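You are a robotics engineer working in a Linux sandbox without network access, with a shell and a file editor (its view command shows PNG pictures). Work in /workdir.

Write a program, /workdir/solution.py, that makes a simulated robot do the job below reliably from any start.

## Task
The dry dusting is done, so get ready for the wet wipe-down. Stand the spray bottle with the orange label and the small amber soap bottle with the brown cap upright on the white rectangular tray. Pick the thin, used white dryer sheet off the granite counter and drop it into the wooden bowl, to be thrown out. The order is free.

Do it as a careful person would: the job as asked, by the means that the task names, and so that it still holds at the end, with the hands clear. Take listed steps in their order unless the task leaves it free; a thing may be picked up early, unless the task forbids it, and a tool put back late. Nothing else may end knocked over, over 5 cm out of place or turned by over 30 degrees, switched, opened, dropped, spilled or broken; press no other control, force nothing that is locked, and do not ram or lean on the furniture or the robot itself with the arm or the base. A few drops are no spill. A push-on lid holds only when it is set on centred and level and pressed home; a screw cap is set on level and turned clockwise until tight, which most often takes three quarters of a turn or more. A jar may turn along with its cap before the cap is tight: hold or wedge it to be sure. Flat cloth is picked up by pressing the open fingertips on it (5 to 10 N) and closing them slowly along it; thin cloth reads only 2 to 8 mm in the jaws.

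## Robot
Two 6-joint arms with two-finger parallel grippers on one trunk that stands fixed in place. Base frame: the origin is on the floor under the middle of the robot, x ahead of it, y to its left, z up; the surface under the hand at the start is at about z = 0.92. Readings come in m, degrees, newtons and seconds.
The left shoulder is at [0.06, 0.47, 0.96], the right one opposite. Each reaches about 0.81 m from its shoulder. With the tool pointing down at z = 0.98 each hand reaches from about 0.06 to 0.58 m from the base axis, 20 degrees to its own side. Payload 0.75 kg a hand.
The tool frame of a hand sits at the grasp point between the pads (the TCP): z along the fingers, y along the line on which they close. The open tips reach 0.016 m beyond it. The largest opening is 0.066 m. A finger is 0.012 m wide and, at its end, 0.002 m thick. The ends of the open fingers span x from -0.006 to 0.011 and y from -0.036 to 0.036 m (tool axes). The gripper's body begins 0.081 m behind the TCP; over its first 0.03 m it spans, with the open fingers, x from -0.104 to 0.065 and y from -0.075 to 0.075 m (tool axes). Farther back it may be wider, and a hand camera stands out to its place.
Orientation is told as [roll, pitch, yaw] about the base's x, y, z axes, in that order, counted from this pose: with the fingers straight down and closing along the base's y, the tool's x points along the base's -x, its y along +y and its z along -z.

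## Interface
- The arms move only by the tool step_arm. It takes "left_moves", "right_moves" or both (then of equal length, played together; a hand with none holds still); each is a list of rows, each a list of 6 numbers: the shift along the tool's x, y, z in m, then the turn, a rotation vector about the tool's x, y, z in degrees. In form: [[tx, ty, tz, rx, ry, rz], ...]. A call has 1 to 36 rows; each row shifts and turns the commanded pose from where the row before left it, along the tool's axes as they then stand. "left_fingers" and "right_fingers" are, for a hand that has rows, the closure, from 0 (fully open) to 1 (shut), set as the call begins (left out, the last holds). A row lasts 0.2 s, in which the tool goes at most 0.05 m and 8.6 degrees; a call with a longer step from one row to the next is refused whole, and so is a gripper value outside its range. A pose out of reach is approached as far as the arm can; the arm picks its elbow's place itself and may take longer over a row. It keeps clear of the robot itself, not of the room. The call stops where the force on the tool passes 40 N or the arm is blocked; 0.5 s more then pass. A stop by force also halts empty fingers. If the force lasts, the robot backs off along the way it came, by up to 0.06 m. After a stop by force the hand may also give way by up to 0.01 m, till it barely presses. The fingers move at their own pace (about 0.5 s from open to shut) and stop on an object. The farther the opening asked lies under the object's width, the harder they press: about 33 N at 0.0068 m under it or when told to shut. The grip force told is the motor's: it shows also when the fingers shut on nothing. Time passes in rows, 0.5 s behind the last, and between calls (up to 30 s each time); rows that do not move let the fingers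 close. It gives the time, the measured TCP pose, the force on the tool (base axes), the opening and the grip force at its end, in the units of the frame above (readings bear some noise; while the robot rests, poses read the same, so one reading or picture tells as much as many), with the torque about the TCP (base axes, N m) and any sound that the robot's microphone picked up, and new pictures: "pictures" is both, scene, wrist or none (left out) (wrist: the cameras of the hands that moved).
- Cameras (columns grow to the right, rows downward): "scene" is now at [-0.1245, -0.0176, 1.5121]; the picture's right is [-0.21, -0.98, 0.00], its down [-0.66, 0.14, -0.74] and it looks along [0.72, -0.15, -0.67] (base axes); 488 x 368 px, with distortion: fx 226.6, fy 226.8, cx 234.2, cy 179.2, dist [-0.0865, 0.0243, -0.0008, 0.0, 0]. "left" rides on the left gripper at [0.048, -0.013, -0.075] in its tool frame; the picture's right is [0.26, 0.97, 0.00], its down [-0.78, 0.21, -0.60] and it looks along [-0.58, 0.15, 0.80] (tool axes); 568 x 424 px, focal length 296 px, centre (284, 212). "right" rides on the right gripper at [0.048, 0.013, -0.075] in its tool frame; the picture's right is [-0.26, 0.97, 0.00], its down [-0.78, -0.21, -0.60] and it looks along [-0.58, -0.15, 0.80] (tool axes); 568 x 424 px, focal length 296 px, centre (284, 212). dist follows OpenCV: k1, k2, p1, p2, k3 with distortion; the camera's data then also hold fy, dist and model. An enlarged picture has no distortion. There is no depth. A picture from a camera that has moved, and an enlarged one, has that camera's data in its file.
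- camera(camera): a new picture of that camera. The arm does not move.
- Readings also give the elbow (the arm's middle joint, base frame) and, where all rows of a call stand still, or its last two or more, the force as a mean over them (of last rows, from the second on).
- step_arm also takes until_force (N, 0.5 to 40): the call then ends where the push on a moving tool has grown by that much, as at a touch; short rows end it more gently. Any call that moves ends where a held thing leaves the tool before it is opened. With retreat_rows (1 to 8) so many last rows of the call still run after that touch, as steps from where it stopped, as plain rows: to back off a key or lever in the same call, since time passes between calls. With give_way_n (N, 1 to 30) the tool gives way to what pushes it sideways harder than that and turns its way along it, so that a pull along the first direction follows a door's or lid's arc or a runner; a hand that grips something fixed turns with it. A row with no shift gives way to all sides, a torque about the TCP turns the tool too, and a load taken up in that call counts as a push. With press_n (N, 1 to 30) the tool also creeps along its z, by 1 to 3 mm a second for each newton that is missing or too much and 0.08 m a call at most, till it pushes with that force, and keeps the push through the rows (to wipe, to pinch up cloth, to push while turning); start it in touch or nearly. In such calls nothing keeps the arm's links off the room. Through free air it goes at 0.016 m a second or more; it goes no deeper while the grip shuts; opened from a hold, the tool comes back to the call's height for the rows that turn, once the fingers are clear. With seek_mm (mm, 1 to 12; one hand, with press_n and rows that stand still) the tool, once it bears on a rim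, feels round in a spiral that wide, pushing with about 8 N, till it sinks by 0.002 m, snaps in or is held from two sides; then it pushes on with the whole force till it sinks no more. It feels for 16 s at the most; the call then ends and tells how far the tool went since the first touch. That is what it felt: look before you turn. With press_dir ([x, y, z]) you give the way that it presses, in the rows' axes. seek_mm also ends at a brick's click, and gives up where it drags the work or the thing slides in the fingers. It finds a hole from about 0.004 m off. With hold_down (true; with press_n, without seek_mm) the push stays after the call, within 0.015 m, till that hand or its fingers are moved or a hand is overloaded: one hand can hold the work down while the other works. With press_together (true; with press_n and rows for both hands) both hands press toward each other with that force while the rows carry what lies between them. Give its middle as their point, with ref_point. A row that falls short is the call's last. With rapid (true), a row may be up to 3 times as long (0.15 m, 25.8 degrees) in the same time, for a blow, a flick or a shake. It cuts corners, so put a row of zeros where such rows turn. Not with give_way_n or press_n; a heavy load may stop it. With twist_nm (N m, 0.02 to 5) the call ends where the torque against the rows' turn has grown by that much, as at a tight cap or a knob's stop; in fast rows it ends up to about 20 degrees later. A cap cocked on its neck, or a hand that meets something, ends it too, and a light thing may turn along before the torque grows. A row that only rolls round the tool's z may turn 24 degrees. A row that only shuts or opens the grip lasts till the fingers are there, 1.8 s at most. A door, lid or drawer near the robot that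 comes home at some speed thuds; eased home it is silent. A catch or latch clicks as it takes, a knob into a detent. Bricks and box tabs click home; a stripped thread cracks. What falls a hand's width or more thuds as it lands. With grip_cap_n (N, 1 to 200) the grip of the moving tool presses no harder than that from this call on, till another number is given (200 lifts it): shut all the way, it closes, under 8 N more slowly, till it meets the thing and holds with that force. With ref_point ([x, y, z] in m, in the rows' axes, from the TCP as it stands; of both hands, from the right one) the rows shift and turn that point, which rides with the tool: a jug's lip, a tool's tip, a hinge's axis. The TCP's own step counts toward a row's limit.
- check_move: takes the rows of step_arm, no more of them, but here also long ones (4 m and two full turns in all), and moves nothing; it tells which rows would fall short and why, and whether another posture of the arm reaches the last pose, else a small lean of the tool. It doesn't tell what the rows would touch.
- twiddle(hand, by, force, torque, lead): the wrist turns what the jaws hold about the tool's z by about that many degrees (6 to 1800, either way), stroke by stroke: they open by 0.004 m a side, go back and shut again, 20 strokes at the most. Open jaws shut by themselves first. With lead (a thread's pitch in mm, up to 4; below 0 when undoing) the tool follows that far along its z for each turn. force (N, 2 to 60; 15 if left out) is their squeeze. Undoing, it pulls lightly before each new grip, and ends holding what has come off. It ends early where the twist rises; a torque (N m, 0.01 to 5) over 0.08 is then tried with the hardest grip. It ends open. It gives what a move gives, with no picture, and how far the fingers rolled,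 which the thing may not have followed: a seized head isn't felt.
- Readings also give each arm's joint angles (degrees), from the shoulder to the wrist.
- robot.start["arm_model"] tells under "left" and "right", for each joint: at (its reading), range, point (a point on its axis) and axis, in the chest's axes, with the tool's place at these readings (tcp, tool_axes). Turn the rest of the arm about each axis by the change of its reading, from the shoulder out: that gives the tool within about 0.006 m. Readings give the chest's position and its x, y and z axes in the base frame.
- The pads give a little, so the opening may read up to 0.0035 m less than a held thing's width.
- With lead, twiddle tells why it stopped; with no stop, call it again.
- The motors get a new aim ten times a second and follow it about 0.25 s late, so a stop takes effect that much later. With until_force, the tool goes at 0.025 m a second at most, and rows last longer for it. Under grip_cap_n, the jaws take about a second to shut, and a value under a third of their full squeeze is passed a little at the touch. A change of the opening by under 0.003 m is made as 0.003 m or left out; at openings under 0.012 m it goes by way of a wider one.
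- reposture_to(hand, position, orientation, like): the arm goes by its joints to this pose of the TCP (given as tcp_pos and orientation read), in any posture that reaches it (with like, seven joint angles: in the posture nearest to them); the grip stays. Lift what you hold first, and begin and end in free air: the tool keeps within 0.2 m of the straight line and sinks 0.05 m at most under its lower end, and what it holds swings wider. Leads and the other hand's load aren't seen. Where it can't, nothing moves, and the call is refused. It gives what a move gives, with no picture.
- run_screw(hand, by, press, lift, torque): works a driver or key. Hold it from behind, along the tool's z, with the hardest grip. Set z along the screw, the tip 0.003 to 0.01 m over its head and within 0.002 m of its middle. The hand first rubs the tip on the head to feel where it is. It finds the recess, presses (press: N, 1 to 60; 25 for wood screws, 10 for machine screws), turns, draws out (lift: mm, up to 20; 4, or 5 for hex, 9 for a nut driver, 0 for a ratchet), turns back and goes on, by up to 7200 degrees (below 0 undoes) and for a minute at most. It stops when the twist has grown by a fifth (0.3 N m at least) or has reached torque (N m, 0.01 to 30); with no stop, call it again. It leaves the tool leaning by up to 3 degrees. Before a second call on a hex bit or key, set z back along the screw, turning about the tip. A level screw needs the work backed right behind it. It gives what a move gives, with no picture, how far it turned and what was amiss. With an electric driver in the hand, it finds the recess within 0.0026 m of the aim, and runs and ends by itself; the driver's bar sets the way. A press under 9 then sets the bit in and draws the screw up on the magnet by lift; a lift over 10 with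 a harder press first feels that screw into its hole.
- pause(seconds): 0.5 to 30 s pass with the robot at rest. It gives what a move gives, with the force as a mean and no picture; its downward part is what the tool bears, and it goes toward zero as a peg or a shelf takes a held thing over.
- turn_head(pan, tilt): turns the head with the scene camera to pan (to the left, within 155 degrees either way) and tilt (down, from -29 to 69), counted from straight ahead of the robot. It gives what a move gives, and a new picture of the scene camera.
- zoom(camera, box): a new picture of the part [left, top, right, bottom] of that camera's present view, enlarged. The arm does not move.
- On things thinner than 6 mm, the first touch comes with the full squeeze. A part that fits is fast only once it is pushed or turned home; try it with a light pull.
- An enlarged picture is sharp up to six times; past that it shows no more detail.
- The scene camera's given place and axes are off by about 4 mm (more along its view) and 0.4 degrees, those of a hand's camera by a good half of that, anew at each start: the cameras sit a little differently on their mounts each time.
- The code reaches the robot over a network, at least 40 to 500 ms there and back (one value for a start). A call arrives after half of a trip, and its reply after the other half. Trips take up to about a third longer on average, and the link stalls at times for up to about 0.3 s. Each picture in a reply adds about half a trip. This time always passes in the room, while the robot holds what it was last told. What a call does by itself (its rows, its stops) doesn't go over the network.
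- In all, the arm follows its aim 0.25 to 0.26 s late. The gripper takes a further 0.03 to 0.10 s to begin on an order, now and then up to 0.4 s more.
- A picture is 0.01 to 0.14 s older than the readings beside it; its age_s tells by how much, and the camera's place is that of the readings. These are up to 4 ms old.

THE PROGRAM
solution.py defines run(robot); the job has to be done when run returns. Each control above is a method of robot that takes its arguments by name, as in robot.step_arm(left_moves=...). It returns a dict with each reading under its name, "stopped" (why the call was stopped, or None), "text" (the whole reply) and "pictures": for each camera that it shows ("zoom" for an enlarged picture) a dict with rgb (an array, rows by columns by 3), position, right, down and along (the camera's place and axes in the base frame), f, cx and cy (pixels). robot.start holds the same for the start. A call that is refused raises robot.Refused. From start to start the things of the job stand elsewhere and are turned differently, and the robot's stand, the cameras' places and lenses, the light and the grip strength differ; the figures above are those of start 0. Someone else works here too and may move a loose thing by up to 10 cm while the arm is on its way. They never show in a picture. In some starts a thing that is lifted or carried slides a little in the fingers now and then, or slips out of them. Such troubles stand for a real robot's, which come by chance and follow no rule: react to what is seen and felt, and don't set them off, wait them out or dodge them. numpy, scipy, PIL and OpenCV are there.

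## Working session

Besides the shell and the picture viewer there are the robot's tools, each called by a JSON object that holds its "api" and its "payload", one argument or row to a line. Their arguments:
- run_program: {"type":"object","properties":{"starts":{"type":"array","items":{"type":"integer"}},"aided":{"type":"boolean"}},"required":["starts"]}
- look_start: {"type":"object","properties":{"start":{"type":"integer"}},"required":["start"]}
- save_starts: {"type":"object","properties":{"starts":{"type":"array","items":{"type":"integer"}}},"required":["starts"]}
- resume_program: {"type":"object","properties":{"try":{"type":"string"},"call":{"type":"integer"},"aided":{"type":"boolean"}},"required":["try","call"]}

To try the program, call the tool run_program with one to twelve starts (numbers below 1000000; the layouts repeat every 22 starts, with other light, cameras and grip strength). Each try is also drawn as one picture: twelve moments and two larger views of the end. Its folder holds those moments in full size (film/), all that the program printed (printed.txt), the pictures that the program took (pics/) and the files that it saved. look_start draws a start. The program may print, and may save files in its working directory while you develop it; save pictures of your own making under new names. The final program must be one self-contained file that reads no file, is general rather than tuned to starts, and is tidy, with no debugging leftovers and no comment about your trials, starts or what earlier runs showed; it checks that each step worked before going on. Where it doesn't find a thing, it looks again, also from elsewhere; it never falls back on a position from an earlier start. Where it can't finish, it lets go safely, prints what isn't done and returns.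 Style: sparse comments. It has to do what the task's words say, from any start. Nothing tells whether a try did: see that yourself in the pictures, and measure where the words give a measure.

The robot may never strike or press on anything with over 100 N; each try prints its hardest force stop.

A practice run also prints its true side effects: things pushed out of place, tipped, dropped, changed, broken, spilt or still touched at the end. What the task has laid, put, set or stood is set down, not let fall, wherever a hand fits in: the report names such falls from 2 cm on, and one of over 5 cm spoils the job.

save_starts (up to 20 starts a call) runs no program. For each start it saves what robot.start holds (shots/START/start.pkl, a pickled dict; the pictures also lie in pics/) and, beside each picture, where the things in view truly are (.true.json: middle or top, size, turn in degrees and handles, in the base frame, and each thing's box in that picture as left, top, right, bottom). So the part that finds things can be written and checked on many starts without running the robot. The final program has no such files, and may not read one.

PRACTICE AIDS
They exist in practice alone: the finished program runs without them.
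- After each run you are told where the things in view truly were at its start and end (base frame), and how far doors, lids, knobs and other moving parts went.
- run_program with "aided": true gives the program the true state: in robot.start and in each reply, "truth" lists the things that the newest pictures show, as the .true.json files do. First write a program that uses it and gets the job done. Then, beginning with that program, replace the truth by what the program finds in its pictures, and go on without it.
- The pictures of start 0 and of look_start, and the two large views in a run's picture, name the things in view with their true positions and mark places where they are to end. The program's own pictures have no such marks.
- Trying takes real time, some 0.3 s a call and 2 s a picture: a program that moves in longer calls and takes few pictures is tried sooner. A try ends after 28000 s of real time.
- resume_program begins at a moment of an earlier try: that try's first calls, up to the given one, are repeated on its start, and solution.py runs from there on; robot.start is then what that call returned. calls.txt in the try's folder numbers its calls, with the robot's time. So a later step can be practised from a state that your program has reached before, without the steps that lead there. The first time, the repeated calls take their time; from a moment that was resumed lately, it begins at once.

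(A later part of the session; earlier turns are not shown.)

View /workdir/runs/017_start76/film.png

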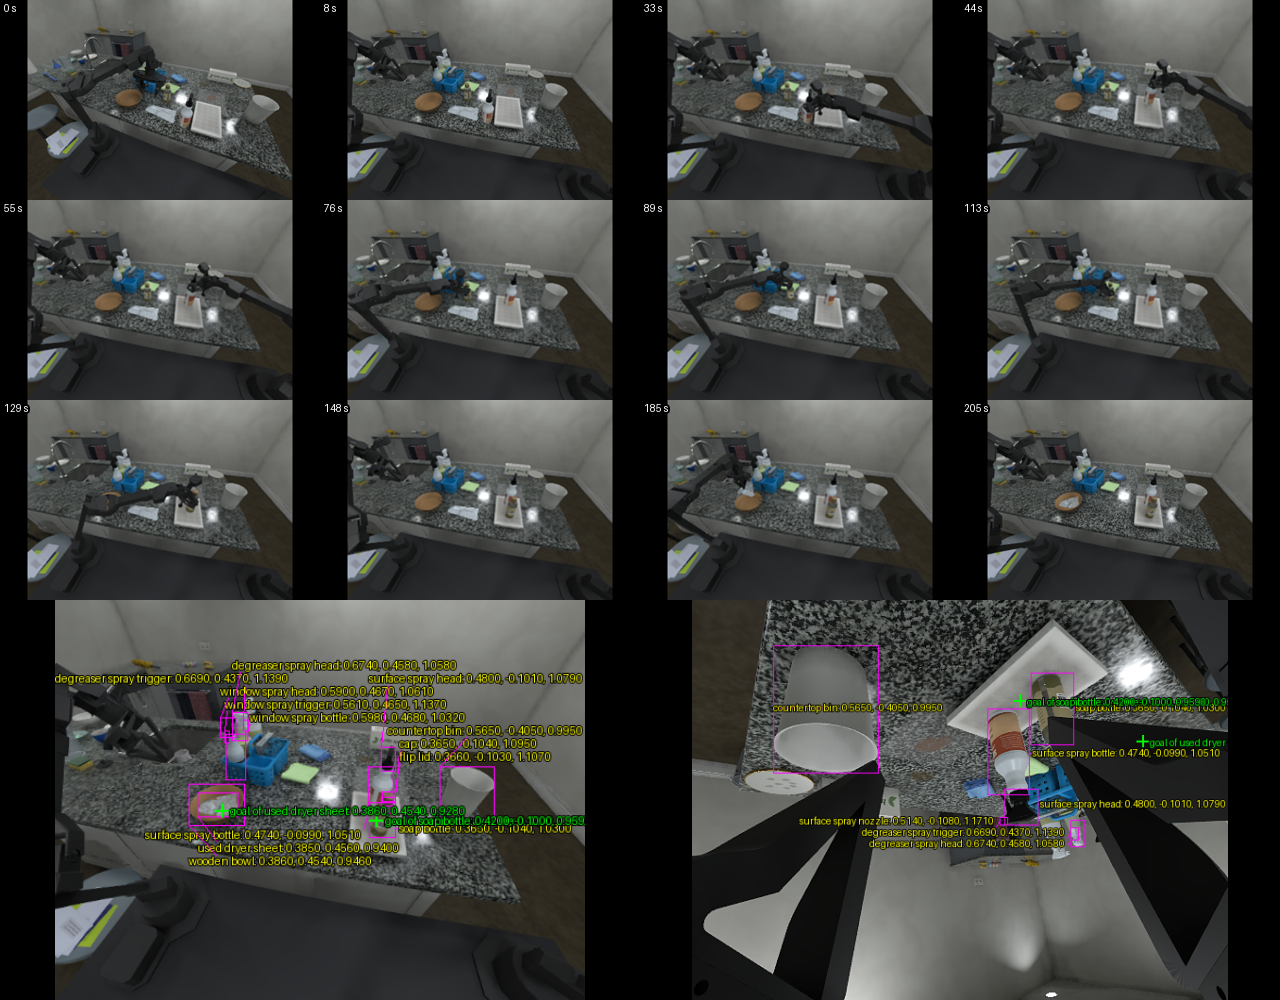

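{"api": "run_program", "payload": {
  "starts": [79,80,81,82,83,84,85,86,87,88,89]
}}

```text
start 79: the program ran to its end; ended at 159 s after 116 calls; force stops 0; side effects: none; picture: runs/018_start79/film.png
truly, at the start (base frame, m): surface spray bottle middle [0.34, -0.02, 1.011], turned 180.0 degrees; decor riser top [0.42, -0.15, 0.959], turned 0.0 degrees; soap bottle middle [0.549, 0.113, 0.99], turned -71.0 degrees; used dryer sheet middle [0.371, 0.146, 0.925], its own corners [[0.339, 0.032, 0.933], [0.43, 0.049, 0.92], [0.392, 0.227, 0.955], [0.411, 0.218, 0.932]], 62% lying open; wooden bowl middle [0.384, 0.437, 0.946], turned 89.0 degrees; surface spray head middle [0.346, -0.02, 1.039], turned 180.0 degrees; flip lid middle [0.549, 0.113, 1.067], turned to -0.0 degrees (shut 0.0, open 150.0); cap middle [0.549, 0.113, 1.055], turned -71.0 degrees; countertop bin middle [0.565, -0.455, 0.995], turned 0.0 degrees; window spray head middle [0.59, 0.417, 1.061], turned 4.0 degrees; decor riser middle [0.42, -0.15, 0.94], turned 0.0 degrees; window spray bottle middle [0.598, 0.418, 1.032], turned 4.0 degrees; degreaser spray head middle [0.674, 0.408, 1.058], turned 76.0 degrees; microfibre rag middle [0.664, 0.167, 0.927], its own corners [[0.737, 0.199, 0.933], [0.722, 0.224, 0.928], [0.729, 0.224, 0.923], [0.728, 0.211, 0.935]], 26% lying open; cleaning caddy middle [0.671, 0.357, 1.002], turned -6.0 degrees; box flap middle [0.706, 0.328, 1.056], turned to -0.0 degrees (shut 0.0, open 170.0)
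truly, at the end (base frame, m): surface spray bottle middle [0.473, -0.149, 1.051], turned 162.0 degrees; decor riser top [0.42, -0.15, 0.959], turned 0.0 degrees; soap bottle middle [0.367, -0.15, 1.03], turned -117.0 degrees; used dryer sheet middle [0.385, 0.433, 0.94], its own corners [[0.376, 0.358, 0.949], [0.4, 0.375, 0.98], [0.405, 0.482, 0.96], [0.425, 0.472, 0.94]], 32% lying open; wooden bowl middle [0.384, 0.437, 0.946], turned 89.0 degrees; window spray nozzle middle [0.546, 0.414, 1.166], turned to -0.0 degrees (shut -90.0, open 0.0); window spray trigger middle [0.561, 0.415, 1.137], turned to -0.0 degrees (shut 0.0, open 17.0); flip lid middle [0.366, -0.15, 1.107], turned to -0.0 degrees (shut 0.0, open 150.0); window spray head middle [0.59, 0.417, 1.061], turned 4.0 degrees; cap middle [0.367, -0.15, 1.095], turned -117.0 degrees; surface spray head middle [0.478, -0.151, 1.079], turned 162.0 degrees; surface spray nozzle middle [0.512, -0.162, 1.171], turned to -0.0 degrees (shut -90.0, open 0.0); surface spray trigger middle [0.5, -0.158, 1.143], turned to -0.0 degrees (shut 0.0, open 17.0); countertop bin middle [0.565, -0.455, 0.995], turned 0.0 degrees; window spray bottle middle [0.598, 0.418, 1.032], turned 4.0 degrees; degreaser spray trigger middle [0.669, 0.387, 1.139], turned to -0.0 degrees (shut 0.0, open 17.0)
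truly, parts that move: flip lid turns from 0 (shut) to 150 (open) degrees: -0 at the start, -0 to -0 on the way, -0 at the end; box flap turns from 0 (shut) to 170 (open) degrees: -0 at the start, -0 to -0 on the way, -0 at the end; window spray nozzle turns from -90 (shut) to 0 (open) degrees: -0 at the start, -0 to -0 on the way, -0 at the end; window spray trigger turns from 0 (shut) to 17 (open) degrees: -0 at the start, -0 to -0 on the way, -0 at the end; degreaser spray trigger turns from 0 (shut) to 17 (open) degrees: -0 at the start, -0 to -0 on the way, -0 at the end; degreaser spray nozzle turns from -90 (shut) to 0 (open) degrees: -90 at the start, -90 to -90 on the way, -90 at the end; surface spray nozzle turns from -90 (shut) to 0 (open) degrees: -0 at the start, -0 to -0 on the way, -0 at the end; surface spray trigger turns from 0 (shut) to 17 (open) degrees: -0 at the start, -0 to -0 on the way, -0 at the end
the right hand takes the spray bottle
the left hand takes the soap bottle
the left hand takes the dryer sheet
done: both bottles stand on the tray and the dryer sheet is in the bowl

start 80: the program ran to its end; ended at 143 s after 117 calls; force stops 0; side effects: none; picture: runs/018_start80/film.png
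truly, at the start (base frame, m): surface spray bottle middle [0.34, -0.07, 1.011], turned 180.0 degrees; decor riser top [0.42, -0.2, 0.959], turned 0.0 degrees; soap bottle middle [0.543, 0.04, 0.99], turned -68.0 degrees; used dryer sheet middle [0.371, 0.096, 0.925], its own corners [[0.339, -0.018, 0.933], [0.43, -0.001, 0.92], [0.392, 0.177, 0.955], [0.411, 0.168, 0.932]], 62% lying open; wooden bowl middle [0.327, 0.349, 0.946], turned -146.0 degrees; surface spray head middle [0.346, -0.07, 1.039], turned 180.0 degrees; surface spray nozzle middle [0.381, -0.07, 1.131], turned to -0.0 degrees (shut -90.0, open 0.0); decor riser middle [0.42, -0.2, 0.94], turned 0.0 degrees; flip lid middle [0.543, 0.04, 1.067], turned to -0.0 degrees (shut 0.0, open 150.0); cap middle [0.543, 0.04, 1.055], turned -68.0 degrees; window spray trigger middle [0.561, 0.365, 1.137], turned to -0.0 degrees (shut 0.0, open 17.0); window spray head middle [0.59, 0.367, 1.061], turned 4.0 degrees; window spray bottle middle [0.598, 0.368, 1.032], turned 4.0 degrees
truly, at the end (base frame, m): surface spray bottle middle [0.471, -0.199, 1.051], turned 157.0 degrees; decor riser top [0.42, -0.2, 0.959], turned 0.0 degrees; soap bottle middle [0.365, -0.202, 1.03], turned -84.0 degrees; used dryer sheet middle [0.321, 0.343, 0.94], its own corners [[0.287, 0.276, 0.955], [0.337, 0.267, 0.961], [0.354, 0.372, 0.961], [0.37, 0.359, 0.938]], 34% lying open; wooden bowl middle [0.327, 0.349, 0.946], turned -146.0 degrees; flip lid middle [0.365, -0.202, 1.107], turned to -0.0 degrees (shut 0.0, open 150.0); cap middle [0.365, -0.202, 1.095], turned -84.0 degrees; window spray trigger middle [0.561, 0.365, 1.137], turned to -0.0 degrees (shut 0.0, open 17.0); surface spray head middle [0.476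, -0.201, 1.079], turned 157.0 degrees; surface spray nozzle middle [0.509, -0.215, 1.171], turned to -0.0 degrees (shut -90.0, open 0.0); surface spray trigger middle [0.497, -0.21, 1.143], turned to -0.0 degrees (shut 0.0, open 17.0); window spray head middle [0.59, 0.367, 1.061], turned 4.0 degrees; countertop bin middle [0.565, -0.505, 0.995], turned 0.0 degrees; decor riser middle [0.42, -0.2, 0.94], turned 0.0 degrees; window spray bottle middle [0.598, 0.368, 1.032], turned 4.0 degrees
truly, parts that move: surface spray nozzle turns from -90 (shut) to 0 (open) degrees: -0 at the start, -0 to -0 on the way, -0 at the end; flip lid turns from 0 (shut) to 150 (open) degrees: -0 at the start, -0 to -0 on the way, -0 at the end; window spray trigger turns from 0 (shut) to 17 (open) degrees: -0 at the start, -0 to -0 on the way, -0 at the end; window spray nozzle turns from -90 (shut) to 0 (open) degrees: -0 at the start, -0 to -0 on the way, -0 at the end; degreaser spray nozzle turns from -90 (shut) to 0 (open) degrees: -90 at the start, -90 to -90 on the way, -90 at the end; surface spray trigger turns from 0 (shut) to 17 (open) degrees: -0 at the start, -0 to -0 on the way, -0 at the end; box flap turns from 0 (shut) to 170 (open) degrees: -0 at the start, -0 to -0 on the way, -0 at the end; degreaser spray trigger turns from 0 (shut) to 17 (open) degrees: -0 at the start, -0 to -0 on the way, -0 at the end
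the right hand takes the spray bottle
the right hand takes the soap bottle
the left hand takes the dryer sheet
done: both bottles stand on the tray and the dryer sheet is in the bowl

start 81: the program ran to its end; ended at 132 s after 114 calls; force stops 0; side effects: none; picture: runs/018_start81/film.png
truly, at the start (base frame, m): surface spray bottle middle [0.34, 0.03, 1.011], turned 180.0 degrees; decor riser top [0.42, -0.1, 0.959], turned 0.0 degrees; soap bottle middle [0.531, 0.058, 0.99], turned 115.0 degrees; used dryer sheet middle [0.371, 0.196, 0.925], its own corners [[0.339, 0.082, 0.933], [0.43, 0.099, 0.92], [0.392, 0.277, 0.955], [0.411, 0.268, 0.932]], 62% lying open; wooden bowl middle [0.406, 0.53, 0.946], turned 11.0 degrees; surface spray head middle [0.346, 0.03, 1.039], turned 180.0 degrees; countertop bin middle [0.565, -0.405, 0.995], turned 0.0 degrees; flip lid middle [0.531, 0.058, 1.067], turned to -0.0 degrees (shut 0.0, open 150.0); cap middle [0.531, 0.058, 1.055], turned 115.0 degrees; window spray head middle [0.59, 0.467, 1.061], turned 4.0 degrees; decor riser middle [0.42, -0.1, 0.94], turned 0.0 degrees; window spray bottle middle [0.598, 0.468, 1.032], turned 4.0 degrees
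truly, at the end (base frame, m): surface spray bottle middle [0.471, -0.099, 1.051], turned 170.0 degrees; decor riser top [0.42, -0.1, 0.959], turned 0.0 degrees; soap bottle middle [0.364, -0.102, 1.03], turned 108.0 degrees; used dryer sheet middle [0.403, 0.531, 0.939], its own corners [[0.427, 0.458, 0.961], [0.483, 0.509, 0.948], [0.385, 0.581, 0.97], [0.415, 0.58, 0.953]], 37% lying open; wooden bowl middle [0.406, 0.53, 0.946], turned 11.0 degrees; window spray nozzle middle [0.546, 0.464, 1.166], turned to -0.0 degrees (shut -90.0, open 0.0); window spray trigger middle [0.561, 0.465, 1.137], turned to -0.0 degrees (shut 0.0, open 17.0); window spray head middle [0.59, 0.467, 1.061], turned 4.0 degrees; flip lid middle [0.364, -0.102, 1.107], turned to -0.0 degrees (shut 0.0, open 150.0); cap middle [0.364, -0.102, 1.095], turned 108.0 degrees; surface spray head middle [0.476, -0.1, 1.079], turned 170.0 degrees; countertop bin middle [0.565, -0.405, 0.995], turned 0.0 degrees; window spray bottle middle [0.598, 0.468, 1.032], turned 4.0 degrees; surface spray nozzle middle [0.511, -0.106, 1.171], turned to -0.0 degrees (shut -90.0, open 0.0); surface spray trigger middle [0.498, -0.104, 1.143], turned to -0.0 degrees (shut 0.0, open 17.0); degreaser spray trigger middle [0.669, 0.437, 1.139], turned to -0.0 degrees (shut 0.0, open 17.0)
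truly, parts that move: flip lid turns from 0 (shut) to 150 (open) degrees: -0 at the start, -0 to -0 on the way, -0 at the end; window spray nozzle turns from -90 (shut) to 0 (open) degrees: -0 at the start, -0 to -0 on the way, -0 at the end; window spray trigger turns from 0 (shut) to 17 (open) degrees: -0 at the start, -0 to -0 on the way, -0 at the end; degreaser spray trigger turns from 0 (shut) to 17 (open) degrees: -0 at the start, -0 to -0 on the way, -0 at the end; degreaser spray nozzle turns from -90 (shut) to 0 (open) degrees: -90 at the start, -90 to -90 on the way, -90 at the end; surface spray nozzle turns from -90 (shut) to 0 (open) degrees: -0 at the start, -0 to -0 on the way, -0 at the end; surface spray trigger turns from 0 (shut) to 17 (open) degrees: -0 at the start, -0 to -0 on the way, -0 at the end; box flap turns from 0 (shut) to 170 (open) degrees: -0 at the start, -0 to -0 on the way, -0 at the end
the right hand takes the spray bottle
the left hand takes the soap bottle
the left hand takes the dryer sheet
done: both bottles stand on the tray and the dryer sheet is in the bowl

start 82: the program ran to its end; ended at 171 s after 122 calls; force stops 0; side effects: none; picture: runs/018_start82/film.png
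truly, at the start (base frame, m): surface spray bottle middle [0.44, -0.17, 1.011], turned 180.0 degrees; decor riser top [0.52, -0.3, 0.959], turned 0.0 degrees; soap bottle middle [0.636, -0.149, 0.99], turned -42.0 degrees; used dryer sheet middle [0.471, -0.004, 0.925], its own corners [[0.439, -0.118, 0.933], [0.53, -0.101, 0.92], [0.492, 0.077, 0.955], [0.511, 0.068, 0.932]], 62% lying open; wooden bowl middle [0.448, 0.296, 0.946], turned -59.0 degrees; surface spray head middle [0.446, -0.17, 1.039], turned 180.0 degrees; surface spray nozzle middle [0.481, -0.17, 1.131], turned to -0.0 degrees (shut -90.0, open 0.0); decor riser middle [0.52, -0.3, 0.94], turned 0.0 degrees; flip lid middle [0.636, -0.149, 1.067], turned to -0.0 degrees (shut 0.0, open 150.0); cap middle [0.636, -0.149, 1.055], turned -42.0 degrees; window spray nozzle middle [0.646, 0.264, 1.166], turned to -0.0 degrees (shut -90.0, open 0.0); window spray trigger middle [0.661, 0.265, 1.137], turned to -0.0 degrees (shut 0.0, open 17.0); window spray head middle [0.69, 0.267, 1.061], turned 4.0 degrees
truly, at the end (base frame, m): surface spray bottle middle [0.464, -0.303, 1.051], turned 165.0 degrees; soap bottle middle [0.572, -0.3, 1.03], turned -72.0 degrees; used dryer sheet middle [0.438, 0.303, 0.943], its own corners [[0.446, 0.221, 0.955], [0.519, 0.268, 0.945], [0.438, 0.342, 0.982], [0.462, 0.339, 0.961]], 37% lying open; wooden bowl middle [0.448, 0.296, 0.946], turned -59.0 degrees; surface spray head middle [0.47, -0.304, 1.079], turned 165.0 degrees; surface spray nozzle middle [0.504, -0.313, 1.171], turned to -0.0 degrees (shut -90.0, open 0.0); surface spray trigger middle [0.492, -0.31, 1.143], turned to -0.0 degrees (shut 0.0, open 17.0); flip lid middle [0.572, -0.3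, 1.107], turned to -0.0 degrees (shut 0.0, open 150.0); cap middle [0.572, -0.3, 1.095], turned -72.0 degrees; window spray nozzle middle [0.646, 0.264, 1.166], turned to -0.0 degrees (shut -90.0, open 0.0); decor riser middle [0.52, -0.301, 0.94], turned 0.0 degrees
truly, parts that move: surface spray nozzle turns from -90 (shut) to 0 (open) degrees: -0 at the start, -0 to -0 on the way, -0 at the end; flip lid turns from 0 (shut) to 150 (open) degrees: -0 at the start, -0 to -0 on the way, -0 at the end; window spray nozzle turns from -90 (shut) to 0 (open) degrees: -0 at the start, -0 to -0 on the way, -0 at the end; window spray trigger turns from 0 (shut) to 17 (open) degrees: -0 at the start, -0 to -0 on the way, -0 at the end; surface spray trigger turns from 0 (shut) to 17 (open) degrees: -0 at the start, -0 to -0 on the way, -0 at the end; box flap turns from 0 (shut) to 170 (open) degrees: -0 at the start, -0 to -0 on the way, -0 at the end; degreaser spray trigger turns from 0 (shut) to 17 (open) degrees: -0 at the start, -0 to -0 on the way, -0 at the end
the right hand takes the soap bottle
the right arm was stopped: stopped in row 9 (right hand): the held thing left the tool; the commanded pose is now the measured one
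the right hand takes the spray bottle
the left hand takes the dryer sheet
done: both bottles stand on the tray and the dryer sheet is in the bowl

start 83: the program ran to its end; ended at 172 s after 122 calls; force stops 0; side effects: none; picture: runs/018_start83/film.png
truly, at the start (base frame, m): surface spray bottle middle [0.44, -0.17, 1.011], turned 180.0 degrees; decor riser top [0.52, -0.3, 0.959], turned 0.0 degrees; soap bottle middle [0.642, -0.094, 0.99], turned -174.0 degrees; used dryer sheet middle [0.471, -0.004, 0.925], its own corners [[0.439, -0.118, 0.933], [0.53, -0.101, 0.92], [0.492, 0.077, 0.955], [0.511, 0.068, 0.932]], 62% lying open; wooden bowl middle [0.479, 0.34, 0.946], turned -88.0 degrees; surface spray head middle [0.446, -0.17, 1.039], turned 180.0 degrees; surface spray nozzle middle [0.481, -0.17, 1.131], turned to -0.0 degrees (shut -90.0, open 0.0); decor riser middle [0.52, -0.3, 0.94], turned 0.0 degrees; flip lid middle [0.642, -0.094, 1.067], turned to -0.0 degrees (shut 0.0, open 150.0); cap middle [0.642, -0.094, 1.055], turned -174.0 degrees
truly, at the end (base frame, m): surface spray bottle middle [0.582, -0.296, 1.051], turned 158.0 degrees; soap bottle middle [0.488, -0.3, 1.03], turned 161.0 degrees; used dryer sheet middle [0.468, 0.35, 0.943], its own corners [[0.457, 0.269, 0.958], [0.502, 0.288, 0.975], [0.49, 0.381, 0.97], [0.507, 0.387, 0.951]], 36% lying open; wooden bowl middle [0.479, 0.34, 0.946], turned -88.0 degrees; flip lid middle [0.488, -0.3, 1.107], turned to -0.0 degrees (shut 0.0, open 150.0); cap middle [0.488, -0.3, 1.095], turned 161.0 degrees; surface spray head middle [0.587, -0.298, 1.079], turned 158.0 degrees; surface spray trigger middle [0.608, -0.307, 1.143], turned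 to -0.0 degrees (shut 0.0, open 17.0); surface spray nozzle middle [0.62, -0.312, 1.171], turned to -0.0 degrees (shut -90.0, open 0.0); decor riser middle [0.52, -0.3, 0.94], turned 0.0 degrees; window spray nozzle middle [0.646, 0.264, 1.166], turned to -0.0 degrees (shut -90.0, open 0.0)
truly, parts that move: surface spray nozzle turns from -90 (shut) to 0 (open) degrees: -0 at the start, -0 to -0 on the way, -0 at the end; flip lid turns from 0 (shut) to 150 (open) degrees: -0 at the start, -0 to -0 on the way, -0 at the end; window spray nozzle turns from -90 (shut) to 0 (open) degrees: -0 at the start, -0 to -0 on the way, -0 at the end; surface spray trigger turns from 0 (shut) to 17 (open) degrees: -0 at the start, -0 to -0 on the way, -0 at the end; box flap turns from 0 (shut) to 170 (open) degrees: -0 at the start, -0 to -0 on the way, -0 at the end; window spray trigger turns from 0 (shut) to 17 (open) degrees: -0 at the start, -0 to -0 on the way, -0 at the end; degreaser spray trigger turns from 0 (shut) to 17 (open) degrees: -0 at the start, -0 to -0 on the way, -0 at the end; refill spray trigger turns from 0 (shut) to 17 (open) degrees: -0 at the start, -0 to -0 on the way, -0 at the end
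the right hand takes the spray bottle
the right hand takes the soap bottle
the left hand takes the dryer sheet
done: both bottles stand on the tray and the dryer sheet is in the bowl

start 84: the program ran to its end; ended at 158 s after 122 calls; force stops 0; side effects: none; picture: runs/018_start84/film.png
truly, at the start (base frame, m): surface spray bottle middle [0.39, -0.22, 1.011], turned 180.0 degrees; decor riser top [0.47, -0.35, 0.959], turned 0.0 degrees; soap bottle middle [0.663, -0.164, 0.99], turned 148.0 degrees; used dryer sheet middle [0.421, -0.054, 0.925], its own corners [[0.389, -0.168, 0.933], [0.48, -0.151, 0.92], [0.442, 0.027, 0.955], [0.461, 0.018, 0.932]], 62% lying open; wooden bowl middle [0.386, 0.281, 0.946], turned 3.0 degrees; surface spray head middle [0.396, -0.22, 1.039], turned 180.0 degrees; surface spray trigger middle [0.418, -0.22, 1.103], turned to -0.0 degrees (shut 0.0, open 17.0); surface spray nozzle middle [0.431, -0.22, 1.131], turned to -0.0 degrees (shut -90.0, open 0.0); decor riser middle [0.47, -0.35, 0.94], turned 0.0 degrees; flip lid middle [0.663, -0.164, 1.067], turned to -0.0 degrees (shut 0.0, open 150.0); cap middle [0.663, -0.164, 1.055], turned 148.0 degrees; window spray nozzle middle [0.596, 0.214, 1.166], turned to -0.0 degrees (shut -90.0, open 0.0); window spray trigger middle [0.611, 0.215, 1.137], turned to -0.0 degrees (shut 0.0, open 17.0); window spray head middle [0.64, 0.217, 1.061], turned 4.0 degrees
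truly, at the end (base frame, m): surface spray bottle middle [0.416, -0.35, 1.051], turned 159.0 degrees; soap bottle middle [0.523, -0.353, 1.03], turned 124.0 degrees; used dryer sheet middle [0.382, 0.29, 0.939], its own corners [[0.359, 0.212, 0.955], [0.434, 0.225, 0.952], [0.413, 0.313, 0.966], [0.424, 0.308, 0.949]], 39% lying open; wooden bowl middle [0.386, 0.281, 0.946], turned 3.0 degrees; surface spray head middle [0.421, -0.352, 1.079], turned 159.0 degrees; surface spray nozzle middle [0.454, -0.365, 1.171], turned to -0.0 degrees (shut -90.0, open 0.0); surface spray trigger middle [0.442, -0.36, 1.143], turned to -0.0 degrees (shut 0.0, open 17.0); flip lid middle [0.523, -0.352, 1.107], turned to -0.0 degrees (shut 0.0, open 150.0); cap middle [0.523, -0.353, 1.095], turned 124.0 degrees; decor riser middle [0.47, -0.35, 0.94], turned 0.0 degrees; window spray nozzle middle [0.596, 0.214, 1.166], turned to -0.0 degrees (shut -90.0, open 0.0); window spray trigger middle [0.611, 0.215, 1.137], turned to -0.0 degrees (shut 0.0, open 17.0)
truly, parts that move: surface spray trigger turns from 0 (shut) to 17 (open) degrees: -0 at the start, -0 to -0 on the way, -0 at the end; surface spray nozzle turns from -90 (shut) to 0 (open) degrees: -0 at the start, -0 to -0 on the way, -0 at the end; flip lid turns from 0 (shut) to 150 (open) degrees: -0 at the start, -0 to -0 on the way, -0 at the end; window spray nozzle turns from -90 (shut) to 0 (open) degrees: -0 at the start, -0 to -0 on the way, -0 at the end; window spray trigger turns from 0 (shut) to 17 (open) degrees: -0 at the start, -0 to -0 on the way, -0 at the end; box flap turns from 0 (shut) to 170 (open) degrees: -0 at the start, -0 to -0 on the way, -0 at the end; degreaser spray trigger turns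 from 0 (shut) to 17 (open) degrees: -0 at the start, -0 to -0 on the way, -0 at the end
the right hand takes the soap bottle
the right hand takes the spray bottle
the left hand takes the dryer sheet
done: both bottles stand on the tray and the dryer sheet is in the bowl

start 85: the program ran to its end; ended at 154 s after 116 calls; force stops 0; side effects: none; picture: runs/018_start85/film.png
truly, at the start (base frame, m): surface spray bottle middle [0.34, 0.03, 1.011], turned 180.0 degrees; decor riser top [0.42, -0.1, 0.959], turned 0.0 degrees; soap bottle middle [0.516, 0.095, 0.99], turned -90.0 degrees; used dryer sheet middle [0.371, 0.196, 0.925], its own corners [[0.339, 0.082, 0.933], [0.43, 0.099, 0.92], [0.392, 0.277, 0.955], [0.411, 0.268, 0.932]], 62% lying open; wooden bowl middle [0.352, 0.459, 0.946], turned 178.0 degrees; surface spray head middle [0.346, 0.03, 1.039], turned 180.0 degrees; flip lid middle [0.516, 0.095, 1.067], turned to -0.0 degrees (shut 0.0, open 150.0); cap middle [0.516, 0.095, 1.055], turned -90.0 degrees; countertop bin middle [0.565, -0.405, 0.995], turned 0.0 degrees; decor riser middle [0.42, -0.1, 0.94], turned 0.0 degrees; window spray bottle middle [0.598, 0.468, 1.032], turned 4.0 degrees
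truly, at the end (base frame, m): surface spray bottle middle [0.471, -0.101, 1.051], turned -176.0 degrees; decor riser top [0.42, -0.1, 0.959], turned 0.0 degrees; soap bottle middle [0.364, -0.102, 1.03], turned -91.0 degrees; used dryer sheet middle [0.353, 0.464, 0.941], its own corners [[0.35, 0.382, 0.946], [0.42, 0.414, 0.954], [0.356, 0.51, 0.972], [0.38, 0.504, 0.957]], 38% lying open; wooden bowl middle [0.352, 0.459, 0.946], turned 178.0 degrees; window spray nozzle middle [0.546, 0.464, 1.166], turned to -0.0 degrees (shut -90.0, open 0.0); window spray trigger middle [0.561, 0.465, 1.137], turned to -0.0 degrees (shut 0.0, open 17.0); window spray head middle [0.59, 0.467, 1.061], turned 4.0 degrees; flip lid middle [0.364, -0.102, 1.107], turned to -0.0 degrees (shut 0.0, open 150.0); cap middle [0.364, -0.102, 1.095], turned -91.0 degrees; countertop bin middle [0.565, -0.405, 0.995], turned 0.0 degrees; window spray bottle middle [0.598, 0.468, 1.032], turned 4.0 degrees; surface spray head middle [0.477, -0.101, 1.079], turned -176.0 degrees; degreaser spray trigger middle [0.669, 0.437, 1.139], turned to -0.0 degrees (shut 0.0, open 17.0); degreaser spray head middle [0.674, 0.458, 1.058], turned 76.0 degrees
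truly, parts that move: flip lid turns from 0 (shut) to 150 (open) degrees: -0 at the start, -0 to -0 on the way, -0 at the end; window spray nozzle turns from -90 (shut) to 0 (open) degrees: -0 at the start, -0 to -0 on the way, -0 at the end; window spray trigger turns from 0 (shut) to 17 (open) degrees: -0 at the start, -0 to -0 on the way, -0 at the end; degreaser spray trigger turns from 0 (shut) to 17 (open) degrees: -0 at the start, -0 to -0 on the way, -0 at the end; degreaser spray nozzle turns from -90 (shut) to 0 (open) degrees: -90 at the start, -90 to -90 on the way, -90 at the end; surface spray nozzle turns from -90 (shut) to 0 (open) degrees: -0 at the start, -0 to -0 on the way, -0 at the end; surface spray trigger turns from 0 (shut) to 17 (open) degrees: -0 at the start, -0 to -0 on the way, -0 at the end; box flap turns from 0 (shut) to 170 (open) degrees: -0 at the start, -0 to -0 on the way, -0 at the end
the right hand takes the spray bottle
the left hand takes the soap bottle
the left hand takes the dryer sheet
done: both bottles stand on the tray and the dryer sheet is in the bowl

start 86: the program ran to its end; ended at 145 s after 115 calls; force stops 0; side effects: none; picture: runs/018_start86/film.png
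truly, at the start (base frame, m): surface spray bottle middle [0.34, 0.03, 1.011], turned 180.0 degrees; decor riser top [0.42, -0.1, 0.959], turned 0.0 degrees; soap bottle middle [0.49, 0.065, 0.99], turned -103.0 degrees; used dryer sheet middle [0.371, 0.196, 0.925], its own corners [[0.339, 0.082, 0.933], [0.43, 0.099, 0.92], [0.392, 0.277, 0.955], [0.411, 0.268, 0.932]], 62% lying open; wooden bowl middle [0.412, 0.491, 0.946], turned -6.0 degrees; surface spray head middle [0.346, 0.03, 1.039], turned 180.0 degrees; flip lid middle [0.49, 0.065, 1.067], turned to -0.0 degrees (shut 0.0, open 150.0); cap middle [0.49, 0.065, 1.055], turned -103.0 degrees; countertop bin middle [0.565, -0.405, 0.995], turned 0.0 degrees; decor riser middle [0.42, -0.1, 0.94], turned 0.0 degrees; window spray bottle middle [0.598, 0.468, 1.032], turned 4.0 degrees; microfibre rag middle [0.664, 0.217, 0.927], its own corners [[0.737, 0.249, 0.933], [0.722, 0.274, 0.928], [0.729, 0.274, 0.923], [0.728, 0.261, 0.935]], 26% lying open
truly, at the end (base frame, m): surface spray bottle middle [0.471, -0.099, 1.051], turned 170.0 degrees; decor riser top [0.42, -0.1, 0.959], turned 0.0 degrees; soap bottle middle [0.367, -0.104, 1.03], turned -117.0 degrees; used dryer sheet middle [0.409, 0.494, 0.94], its own corners [[0.45, 0.426, 0.952], [0.49, 0.486, 0.96], [0.382, 0.546, 0.963], [0.411, 0.54, 0.957]], 37% lying open; wooden bowl middle [0.412, 0.491, 0.946], turned -6.0 degrees; window spray nozzle middle [0.546, 0.464, 1.166], turned to -0.0 degrees (shut -90.0, open 0.0); window spray trigger middle [0.561, 0.465, 1.137], turned to -0.0 degrees (shut 0.0, open 17.0); window spray head middle [0.59, 0.467, 1.061], turned 4.0 degrees; flip lid middle [0.366, -0.104, 1.107],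 turned to -0.0 degrees (shut 0.0, open 150.0); cap middle [0.367, -0.104, 1.095], turned -117.0 degrees; countertop bin middle [0.565, -0.405, 0.995], turned 0.0 degrees; surface spray head middle [0.476, -0.1, 1.079], turned 170.0 degrees; window spray bottle middle [0.598, 0.468, 1.032], turned 4.0 degrees; surface spray nozzle middle [0.511, -0.106, 1.171], turned to -0.0 degrees (shut -90.0, open 0.0); degreaser spray trigger middle [0.669, 0.437, 1.139], turned to -0.0 degrees (shut 0.0, open 17.0); surface spray trigger middle [0.498, -0.104, 1.143], turned to -0.0 degrees (shut 0.0, open 17.0)
truly, parts that move: flip lid turns from 0 (shut) to 150 (open) degrees: -0 at the start, -0 to -0 on the way, -0 at the end; window spray trigger turns from 0 (shut) to 17 (open) degrees: -0 at the start, -0 to -0 on the way, -0 at the end; degreaser spray trigger turns from 0 (shut) to 17 (open) degrees: -0 at the start, -0 to -0 on the way, -0 at the end; window spray nozzle turns from -90 (shut) to 0 (open) degrees: -0 at the start, -0 to -0 on the way, -0 at the end; degreaser spray nozzle turns from -90 (shut) to 0 (open) degrees: -90 at the start, -90 to -90 on the way, -90 at the end; surface spray nozzle turns from -90 (shut) to 0 (open) degrees: -0 at the start, -0 to -0 on the way, -0 at the end; surface spray trigger turns from 0 (shut) to 17 (open) degrees: -0 at the start, -0 to -0 on the way, -0 at the end; box flap turns from 0 (shut) to 170 (open) degrees: -0 at the start, -0 to -0 on the way, -0 at the end
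the right hand takes the spray bottle
the left hand takes the soap bottle
the left hand takes the dryer sheet
done: both bottles stand on the tray and the dryer sheet is in the bowl

start 87: the program ran to its end; ended at 163 s after 115 calls; force stops 0; side effects: none; picture: runs/018_start87/film.png
truly, at the start (base frame, m): surface spray bottle middle [0.34, -0.17, 1.011], turned 180.0 degrees; decor riser top [0.42, -0.3, 0.959], turned 0.0 degrees; soap bottle middle [0.539, -0.058, 0.99], turned -144.0 degrees; used dryer sheet middle [0.371, -0.004, 0.925], its own corners [[0.339, -0.118, 0.933], [0.43, -0.101, 0.92], [0.392, 0.077, 0.955], [0.411, 0.068, 0.932]], 62% lying open; wooden bowl middle [0.316, 0.226, 0.946], turned 175.0 degrees; surface spray head middle [0.346, -0.17, 1.039], turned 180.0 degrees; surface spray nozzle middle [0.381, -0.17, 1.131], turned to -0.0 degrees (shut -90.0, open 0.0); decor riser middle [0.42, -0.3, 0.94], turned 0.0 degrees; flip lid middle [0.539, -0.058, 1.067], turned to -0.0 degrees (shut 0.0, open 150.0); cap middle [0.539, -0.058, 1.055], turned -144.0 degrees; window spray bottle middle [0.598, 0.268, 1.032], turned 4.0 degrees; cleaning caddy middle [0.671, 0.207, 1.002], turned -6.0 degrees; box flap middle [0.706, 0.178, 1.056], turned to -0.0 degrees (shut 0.0, open 170.0)
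truly, at the end (base frame, m): surface spray bottle middle [0.479, -0.298, 1.051], turned 159.0 degrees; decor riser top [0.42, -0.3, 0.959], turned 0.0 degrees; soap bottle middle [0.364, -0.304, 1.03], turned -152.0 degrees; used dryer sheet middle [0.317, 0.23, 0.939], its own corners [[0.258, 0.175, 0.949], [0.331, 0.146, 0.96], [0.347, 0.257, 0.965], [0.365, 0.25, 0.945]], 39% lying open; wooden bowl middle [0.316, 0.226, 0.946], turned 175.0 degrees; flip lid middle [0.364, -0.304, 1.107], turned to -0.0 degrees (shut 0.0, open 150.0); cap middle [0.364, -0.304, 1.095], turned -152.0 degrees; surface spray head middle [0.485, -0.3, 1.079], turned 159.0 degrees; surface spray nozzle middle [0.518, -0.312, 1.171], turned to -0.0 degrees (shut -90.0, open 0.0); surface spray trigger middle [0.506, -0.308, 1.143], turned to -0.0 degrees (shut 0.0, open 17.0); window spray nozzle middle [0.546, 0.264, 1.166], turned to -0.0 degrees (shut -90.0, open 0.0); window spray trigger middle [0.561, 0.265, 1.137], turned to -0.0 degrees (shut 0.0, open 17.0); decor riser middle [0.42, -0.3, 0.94], turned 0.0 degrees; window spray head middle [0.59, 0.267, 1.061], turned 4.0 degrees
truly, parts that move: surface spray nozzle turns from -90 (shut) to 0 (open) degrees: -0 at the start, -0 to -0 on the way, -0 at the end; flip lid turns from 0 (shut) to 150 (open) degrees: -0 at the start, -0 to -0 on the way, -0 at the end; box flap turns from 0 (shut) to 170 (open) degrees: -0 at the start, -0 to -0 on the way, -0 at the end; window spray nozzle turns from -90 (shut) to 0 (open) degrees: -0 at the start, -0 to -0 on the way, -0 at the end; window spray trigger turns from 0 (shut) to 17 (open) degrees: -0 at the start, -0 to -0 on the way, -0 at the end; surface spray trigger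 turns from 0 (shut) to 17 (open) degrees: -0 at the start, -0 to -0 on the way, -0 at the end; degreaser spray nozzle turns from -90 (shut) to 0 (open) degrees: -90 at the start, -90 to -90 on the way, -90 at the end; degreaser spray trigger turns from 0 (shut) to 17 (open) degrees: -0 at the start, -0 to -0 on the way, -0 at the end
the right hand takes the spray bottle
the right hand takes the soap bottle
the left hand takes the dryer sheet
done: both bottles stand on the tray and the dryer sheet is in the bowl

start 88: the program ran to its end; ended at 141 s after 114 calls; force stops 0; side effects: none; picture: runs/018_start88/film.png
truly, at the start (base frame, m): surface spray bottle middle [0.39, -0.22, 1.011], turned 180.0 degrees; decor riser top [0.47, -0.35, 0.959], turned 0.0 degrees; soap bottle middle [0.553, -0.05, 0.99], turned 75.0 degrees; used dryer sheet middle [0.421, -0.054, 0.925], its own corners [[0.389, -0.168, 0.933], [0.48, -0.151, 0.92], [0.442, 0.027, 0.955], [0.461, 0.018, 0.932]], 62% lying open; wooden bowl middle [0.42, 0.177, 0.946], turned 12.0 degrees; surface spray head middle [0.396, -0.22, 1.039], turned 180.0 degrees; surface spray nozzle middle [0.431, -0.22, 1.131], turned to -0.0 degrees (shut -90.0, open 0.0); decor riser middle [0.47, -0.35, 0.94], turned 0.0 degrees; flip lid middle [0.553, -0.05, 1.067], turned to -0.0 degrees (shut 0.0, open 150.0); cap middle [0.553, -0.05, 1.055], turned 75.0 degrees; window spray nozzle middle [0.596, 0.214, 1.166], turned to -0.0 degrees (shut -90.0, open 0.0); window spray trigger middle [0.611, 0.215, 1.137], turned to -0.0 degrees (shut 0.0, open 17.0); window spray head middle [0.64, 0.217, 1.061], turned 4.0 degrees
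truly, at the end (base frame, m): surface spray bottle middle [0.529, -0.345, 1.051], turned 160.0 degrees; soap bottle middle [0.44, -0.35, 1.03], turned 52.0 degrees; used dryer sheet middle [0.414, 0.187, 0.947], its own corners [[0.415, 0.104, 0.952], [0.469, 0.134, 0.98], [0.446, 0.219, 0.975], [0.447, 0.218, 0.97]], 35% lying open; wooden bowl middle [0.42, 0.177, 0.946], turned 12.0 degrees; flip lid middle [0.44, -0.35, 1.107], turned to -0.0 degrees (shut 0.0, open 150.0); cap middle [0.44, -0.35, 1.095], turned 52.0 degrees; surface spray head middle [0.535, -0.347, 1.079], turned 160.0 degrees; surface spray trigger middle [0.556, -0.355, 1.143], turned to -0.0 degrees (shut 0.0, open 17.0); decor riser middle [0.47, -0.35, 0.94], turned 0.0 degrees; window spray nozzle middle [0.596, 0.214, 1.166], turned to -0.0 degrees (shut -90.0, open 0.0); window spray trigger middle [0.611, 0.215, 1.137], turned to -0.0 degrees (shut 0.0, open 17.0)
truly, parts that move: surface spray nozzle turns from -90 (shut) to 0 (open) degrees: -0 at the start, -0 to -0 on the way, -0 at the end; flip lid turns from 0 (shut) to 150 (open) degrees: -0 at the start, -0 to -0 on the way, -0 at the end; window spray nozzle turns from -90 (shut) to 0 (open) degrees: -0 at the start, -0 to -0 on the way, -0 at the end; window spray trigger turns from 0 (shut) to 17 (open) degrees: -0 at the start, -0 to -0 on the way, -0 at the end; surface spray trigger turns from 0 (shut) to 17 (open) degrees: -0 at the start, -0 to -0 on the way, -0 at the end; box flap turns from 0 (shut) to 170 (open) degrees: -0 at the start, -0 to -0 on the way, -0 at the end; degreaser spray trigger turns from 0 (shut) to 17 (open) degrees: -0 at the start, -0 to -0 on the way, -0 at the end
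the right hand takes the spray bottle
the right hand takes the soap bottle
the left hand takes the dryer sheet
done: both bottles stand on the tray and the dryer sheet is in the bowl

start 89: the program ran to its end; ended at 163 s after 127 calls; force stops 0; side effects: none; picture: runs/018_start89/film.png
truly, at the start (base frame, m): surface spray bottle middle [0.34, 0.03, 1.011], turned 180.0 degrees; decor riser top [0.42, -0.1, 0.959], turned 0.0 degrees; soap bottle middle [0.418, 0.035, 0.99], turned -12.0 degrees; used dryer sheet middle [0.371, 0.196, 0.925], its own corners [[0.339, 0.082, 0.933], [0.43, 0.099, 0.92], [0.392, 0.277, 0.955], [0.411, 0.268, 0.932]], 62% lying open; wooden bowl middle [0.366, 0.463, 0.946], turned -112.0 degrees; surface spray head middle [0.346, 0.03, 1.039], turned 180.0 degrees; flip lid middle [0.418, 0.035, 1.067], turned to -0.0 degrees (shut 0.0, open 150.0); countertop bin middle [0.565, -0.405, 0.995], turned 0.0 degrees; decor riser middle [0.42, -0.1, 0.94], turned 0.0 degrees; window spray bottle middle [0.598, 0.468, 1.032], turned 4.0 degrees
truly, at the end (base frame, m): surface spray bottle middle [0.478, -0.097, 1.051], turned -173.0 degrees; decor riser top [0.42, -0.1, 0.959], turned 0.0 degrees; soap bottle middle [0.367, -0.101, 1.03], turned -17.0 degrees; used dryer sheet middle [0.365, 0.464, 0.938], its own corners [[0.364, 0.384, 0.951], [0.434, 0.422, 0.949], [0.371, 0.508, 0.97], [0.392, 0.505, 0.949]], 38% lying open; wooden bowl middle [0.366, 0.463, 0.946], turned -112.0 degrees; window spray nozzle middle [0.546, 0.464, 1.166], turned to -0.0 degrees (shut -90.0, open 0.0); window spray trigger middle [0.561, 0.465, 1.137], turned to -0.0 degrees (shut 0.0, open 17.0); window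 spray head middle [0.59, 0.467, 1.061], turned 4.0 degrees; flip lid middle [0.367, -0.101, 1.107], turned to -0.0 degrees (shut 0.0, open 150.0); cap middle [0.367, -0.101, 1.095], turned -17.0 degrees; countertop bin middle [0.565, -0.405, 0.995], turned 0.0 degrees; window spray bottle middle [0.598, 0.468, 1.032], turned 4.0 degrees; surface spray head middle [0.483, -0.096, 1.079], turned -173.0 degrees; degreaser spray trigger middle [0.669, 0.437, 1.139], turned to -0.0 degrees (shut 0.0, open 17.0); degreaser spray head middle [0.674, 0.458, 1.058], turned 76.0 degrees
truly, parts that move: flip lid turns from 0 (shut) to 150 (open) degrees: -0 at the start, -0 to -0 on the way, -0 at the end; window spray trigger turns from 0 (shut) to 17 (open) degrees: -0 at the start, -0 to -0 on the way, -0 at the end; degreaser spray trigger turns from 0 (shut) to 17 (open) degrees: -0 at the start, -0 to -0 on the way, -0 at the end; window spray nozzle turns from -90 (shut) to 0 (open) degrees: -0 at the start, -0 to -0 on the way, -0 at the end; degreaser spray nozzle turns from -90 (shut) to 0 (open) degrees: -90 at the start, -90 to -90 on the way, -90 at the end; surface spray trigger turns from 0 (shut) to 17 (open) degrees: -0 at the start, -0 to -0 on the way, -0 at the end; refill spray trigger turns from 0 (shut) to 17 (open) degrees: -0 at the start, -0 to -0 on the way, -0 at the end; box flap turns from 0 (shut) to 170 (open) degrees: -0 at the start, -0 to -0 on the way, -0 at the end
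the right hand takes the spray bottle
the left hand takes the soap bottle
the left hand takes the dryer sheet
done: both bottles stand on the tray and the dryer sheet is in the bowl
```

```bash
cd /workdir && md5sum solution.py && wc -l solution.py && ls runs | tail -25 && echo ---- && cat runs/018_start82/printed.txt && echo ---- && ls runs/018_start82 && echo ---- && cat runs/018_start82/calls.txt | cut -c1-220 | head -120
```

```text
ed6fe44dc1ebe1e01cef6523a76d4ad1  solution.py
1603 solution.py
016_start65
016_start66
016_start67
017_start68
017_start69
017_start70
017_start71
017_start72
017_start73
017_start74
017_start75
017_start76
017_start77
017_start78
018_start79
018_start80
018_start81
018_start82
018_start83
018_start84
018_start85
018_start86
018_start87
018_start88
018_start89
----
the right hand takes the soap bottle
the right arm was stopped: stopped in row 9 (right hand): the held thing left the tool; the commanded pose is now the measured one
the right hand takes the spray bottle
the left hand takes the dryer sheet
done: both bottles stand on the tray and the dryer sheet is in the bowl
----
calls.txt
film
film.png
pics
printed.txt
solution.py
----
1 3.3 s step_arm
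2 7.3 s step_arm
3 8.6 s turn_head
4 9.0 s zoom
5 9.5 s zoom
6 9.9 s zoom
7 10.4 s zoom
8 10.8 s zoom
9 11.3 s zoom
10 11.7 s camera
11 12.2 s camera
12 20.0 s step_arm
13 20.3 s zoom
14 20.8 s zoom
15 21.3 s camera
16 24.6 s step_arm
17 24.9 s zoom
18 25.5 s camera
19 28.6 s step_arm
20 29.0 s zoom
21 29.6 s camera
22 31.9 s step_arm
23 34.4 s step_arm
24 34.7 s zoom
25 35.2 s camera
26 36.0 s zoom
27 38.9 s step_arm
28 39.2 s zoom
29 39.7 s camera
30 42.0 s step_arm
31 43.0 s step_arm
32 44.0 s step_arm
33 45.0 s step_arm
34 45.9 s step_arm
35 46.9 s step_arm
36 49.9 s step_arm
37 50.1 s zoom
38 50.7 s camera
39 52.7 s step_arm
40 54.7 s step_arm
41 55.9 s step_arm
42 57.2 s step_arm
43 58.1 s step_arm
44 58.5 s zoom
45 59.0 s camera
46 61.1 s step_arm
47 64.1 s step_arm
48 67.2 s step_arm
49 67.5 s zoom
50 67.9 s zoom
51 68.4 s zoom
52 68.8 s zoom
53 69.3 s zoom
54 69.8 s zoom
55 70.2 s camera
56 70.6 s camera
57 76.7 s step_arm
58 77.0 s zoom
59 77.5 s zoom
60 78.0 s camera
61 81.2 s step_arm
62 82.2 s step_arm
63 82.5 s zoom
64 83.0 s camera
65 85.9 s step_arm
66 87.0 s step_arm
67 87.2 s zoom
68 87.8 s camera
69 90.4 s step_arm
70 92.8 s step_arm
71 94.0 s step_arm
72 94.3 s zoom
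73 94.7 s camera
74 95.6 s zoom
75 98.6 s step_arm
76 98.9 s zoom
77 99.4 s camera
78 100.3 s zoom
79 102.0 s step_arm
80 104.1 s step_arm
81 105.3 s step_arm
82 106.3 s step_arm
83 106.6 s zoom
84 107.1 s camera
85 109.3 s step_arm
86 112.2 s step_arm
87 114.7 s step_arm
88 115.0 s zoom
89 115.4 s zoom
90 115.8 s zoom
91 116.3 s zoom
92 116.8 s zoom
93 117.2 s zoom
94 117.7 s camera
95 118.1 s camera
96 125.8 s step_arm
97 126.1 s zoom
98 126.7 s zoom
99 127.1 s camera
100 130.1 s step_arm
101 132.9 s step_arm
102 140.7 s step_arm
103 141.9 s step_arm
104 145.1 s step_arm
105 145.5 s camera
106 150.8 s step_arm
107 151.1 s zoom
108 151.6 s camera
109 154.8 s step_arm
110 157.1 s step_arm
111 158.7 s step_arm
112 162.2 s step_arm
113 163.9 s step_arm
114 167.1 s step_arm
115 167.4 s zoom
116 167.9 s zoom
117 168.4 s zoom
118 168.8 s zoom
119 169.3 s zoom
120 169.7 s zoom
```

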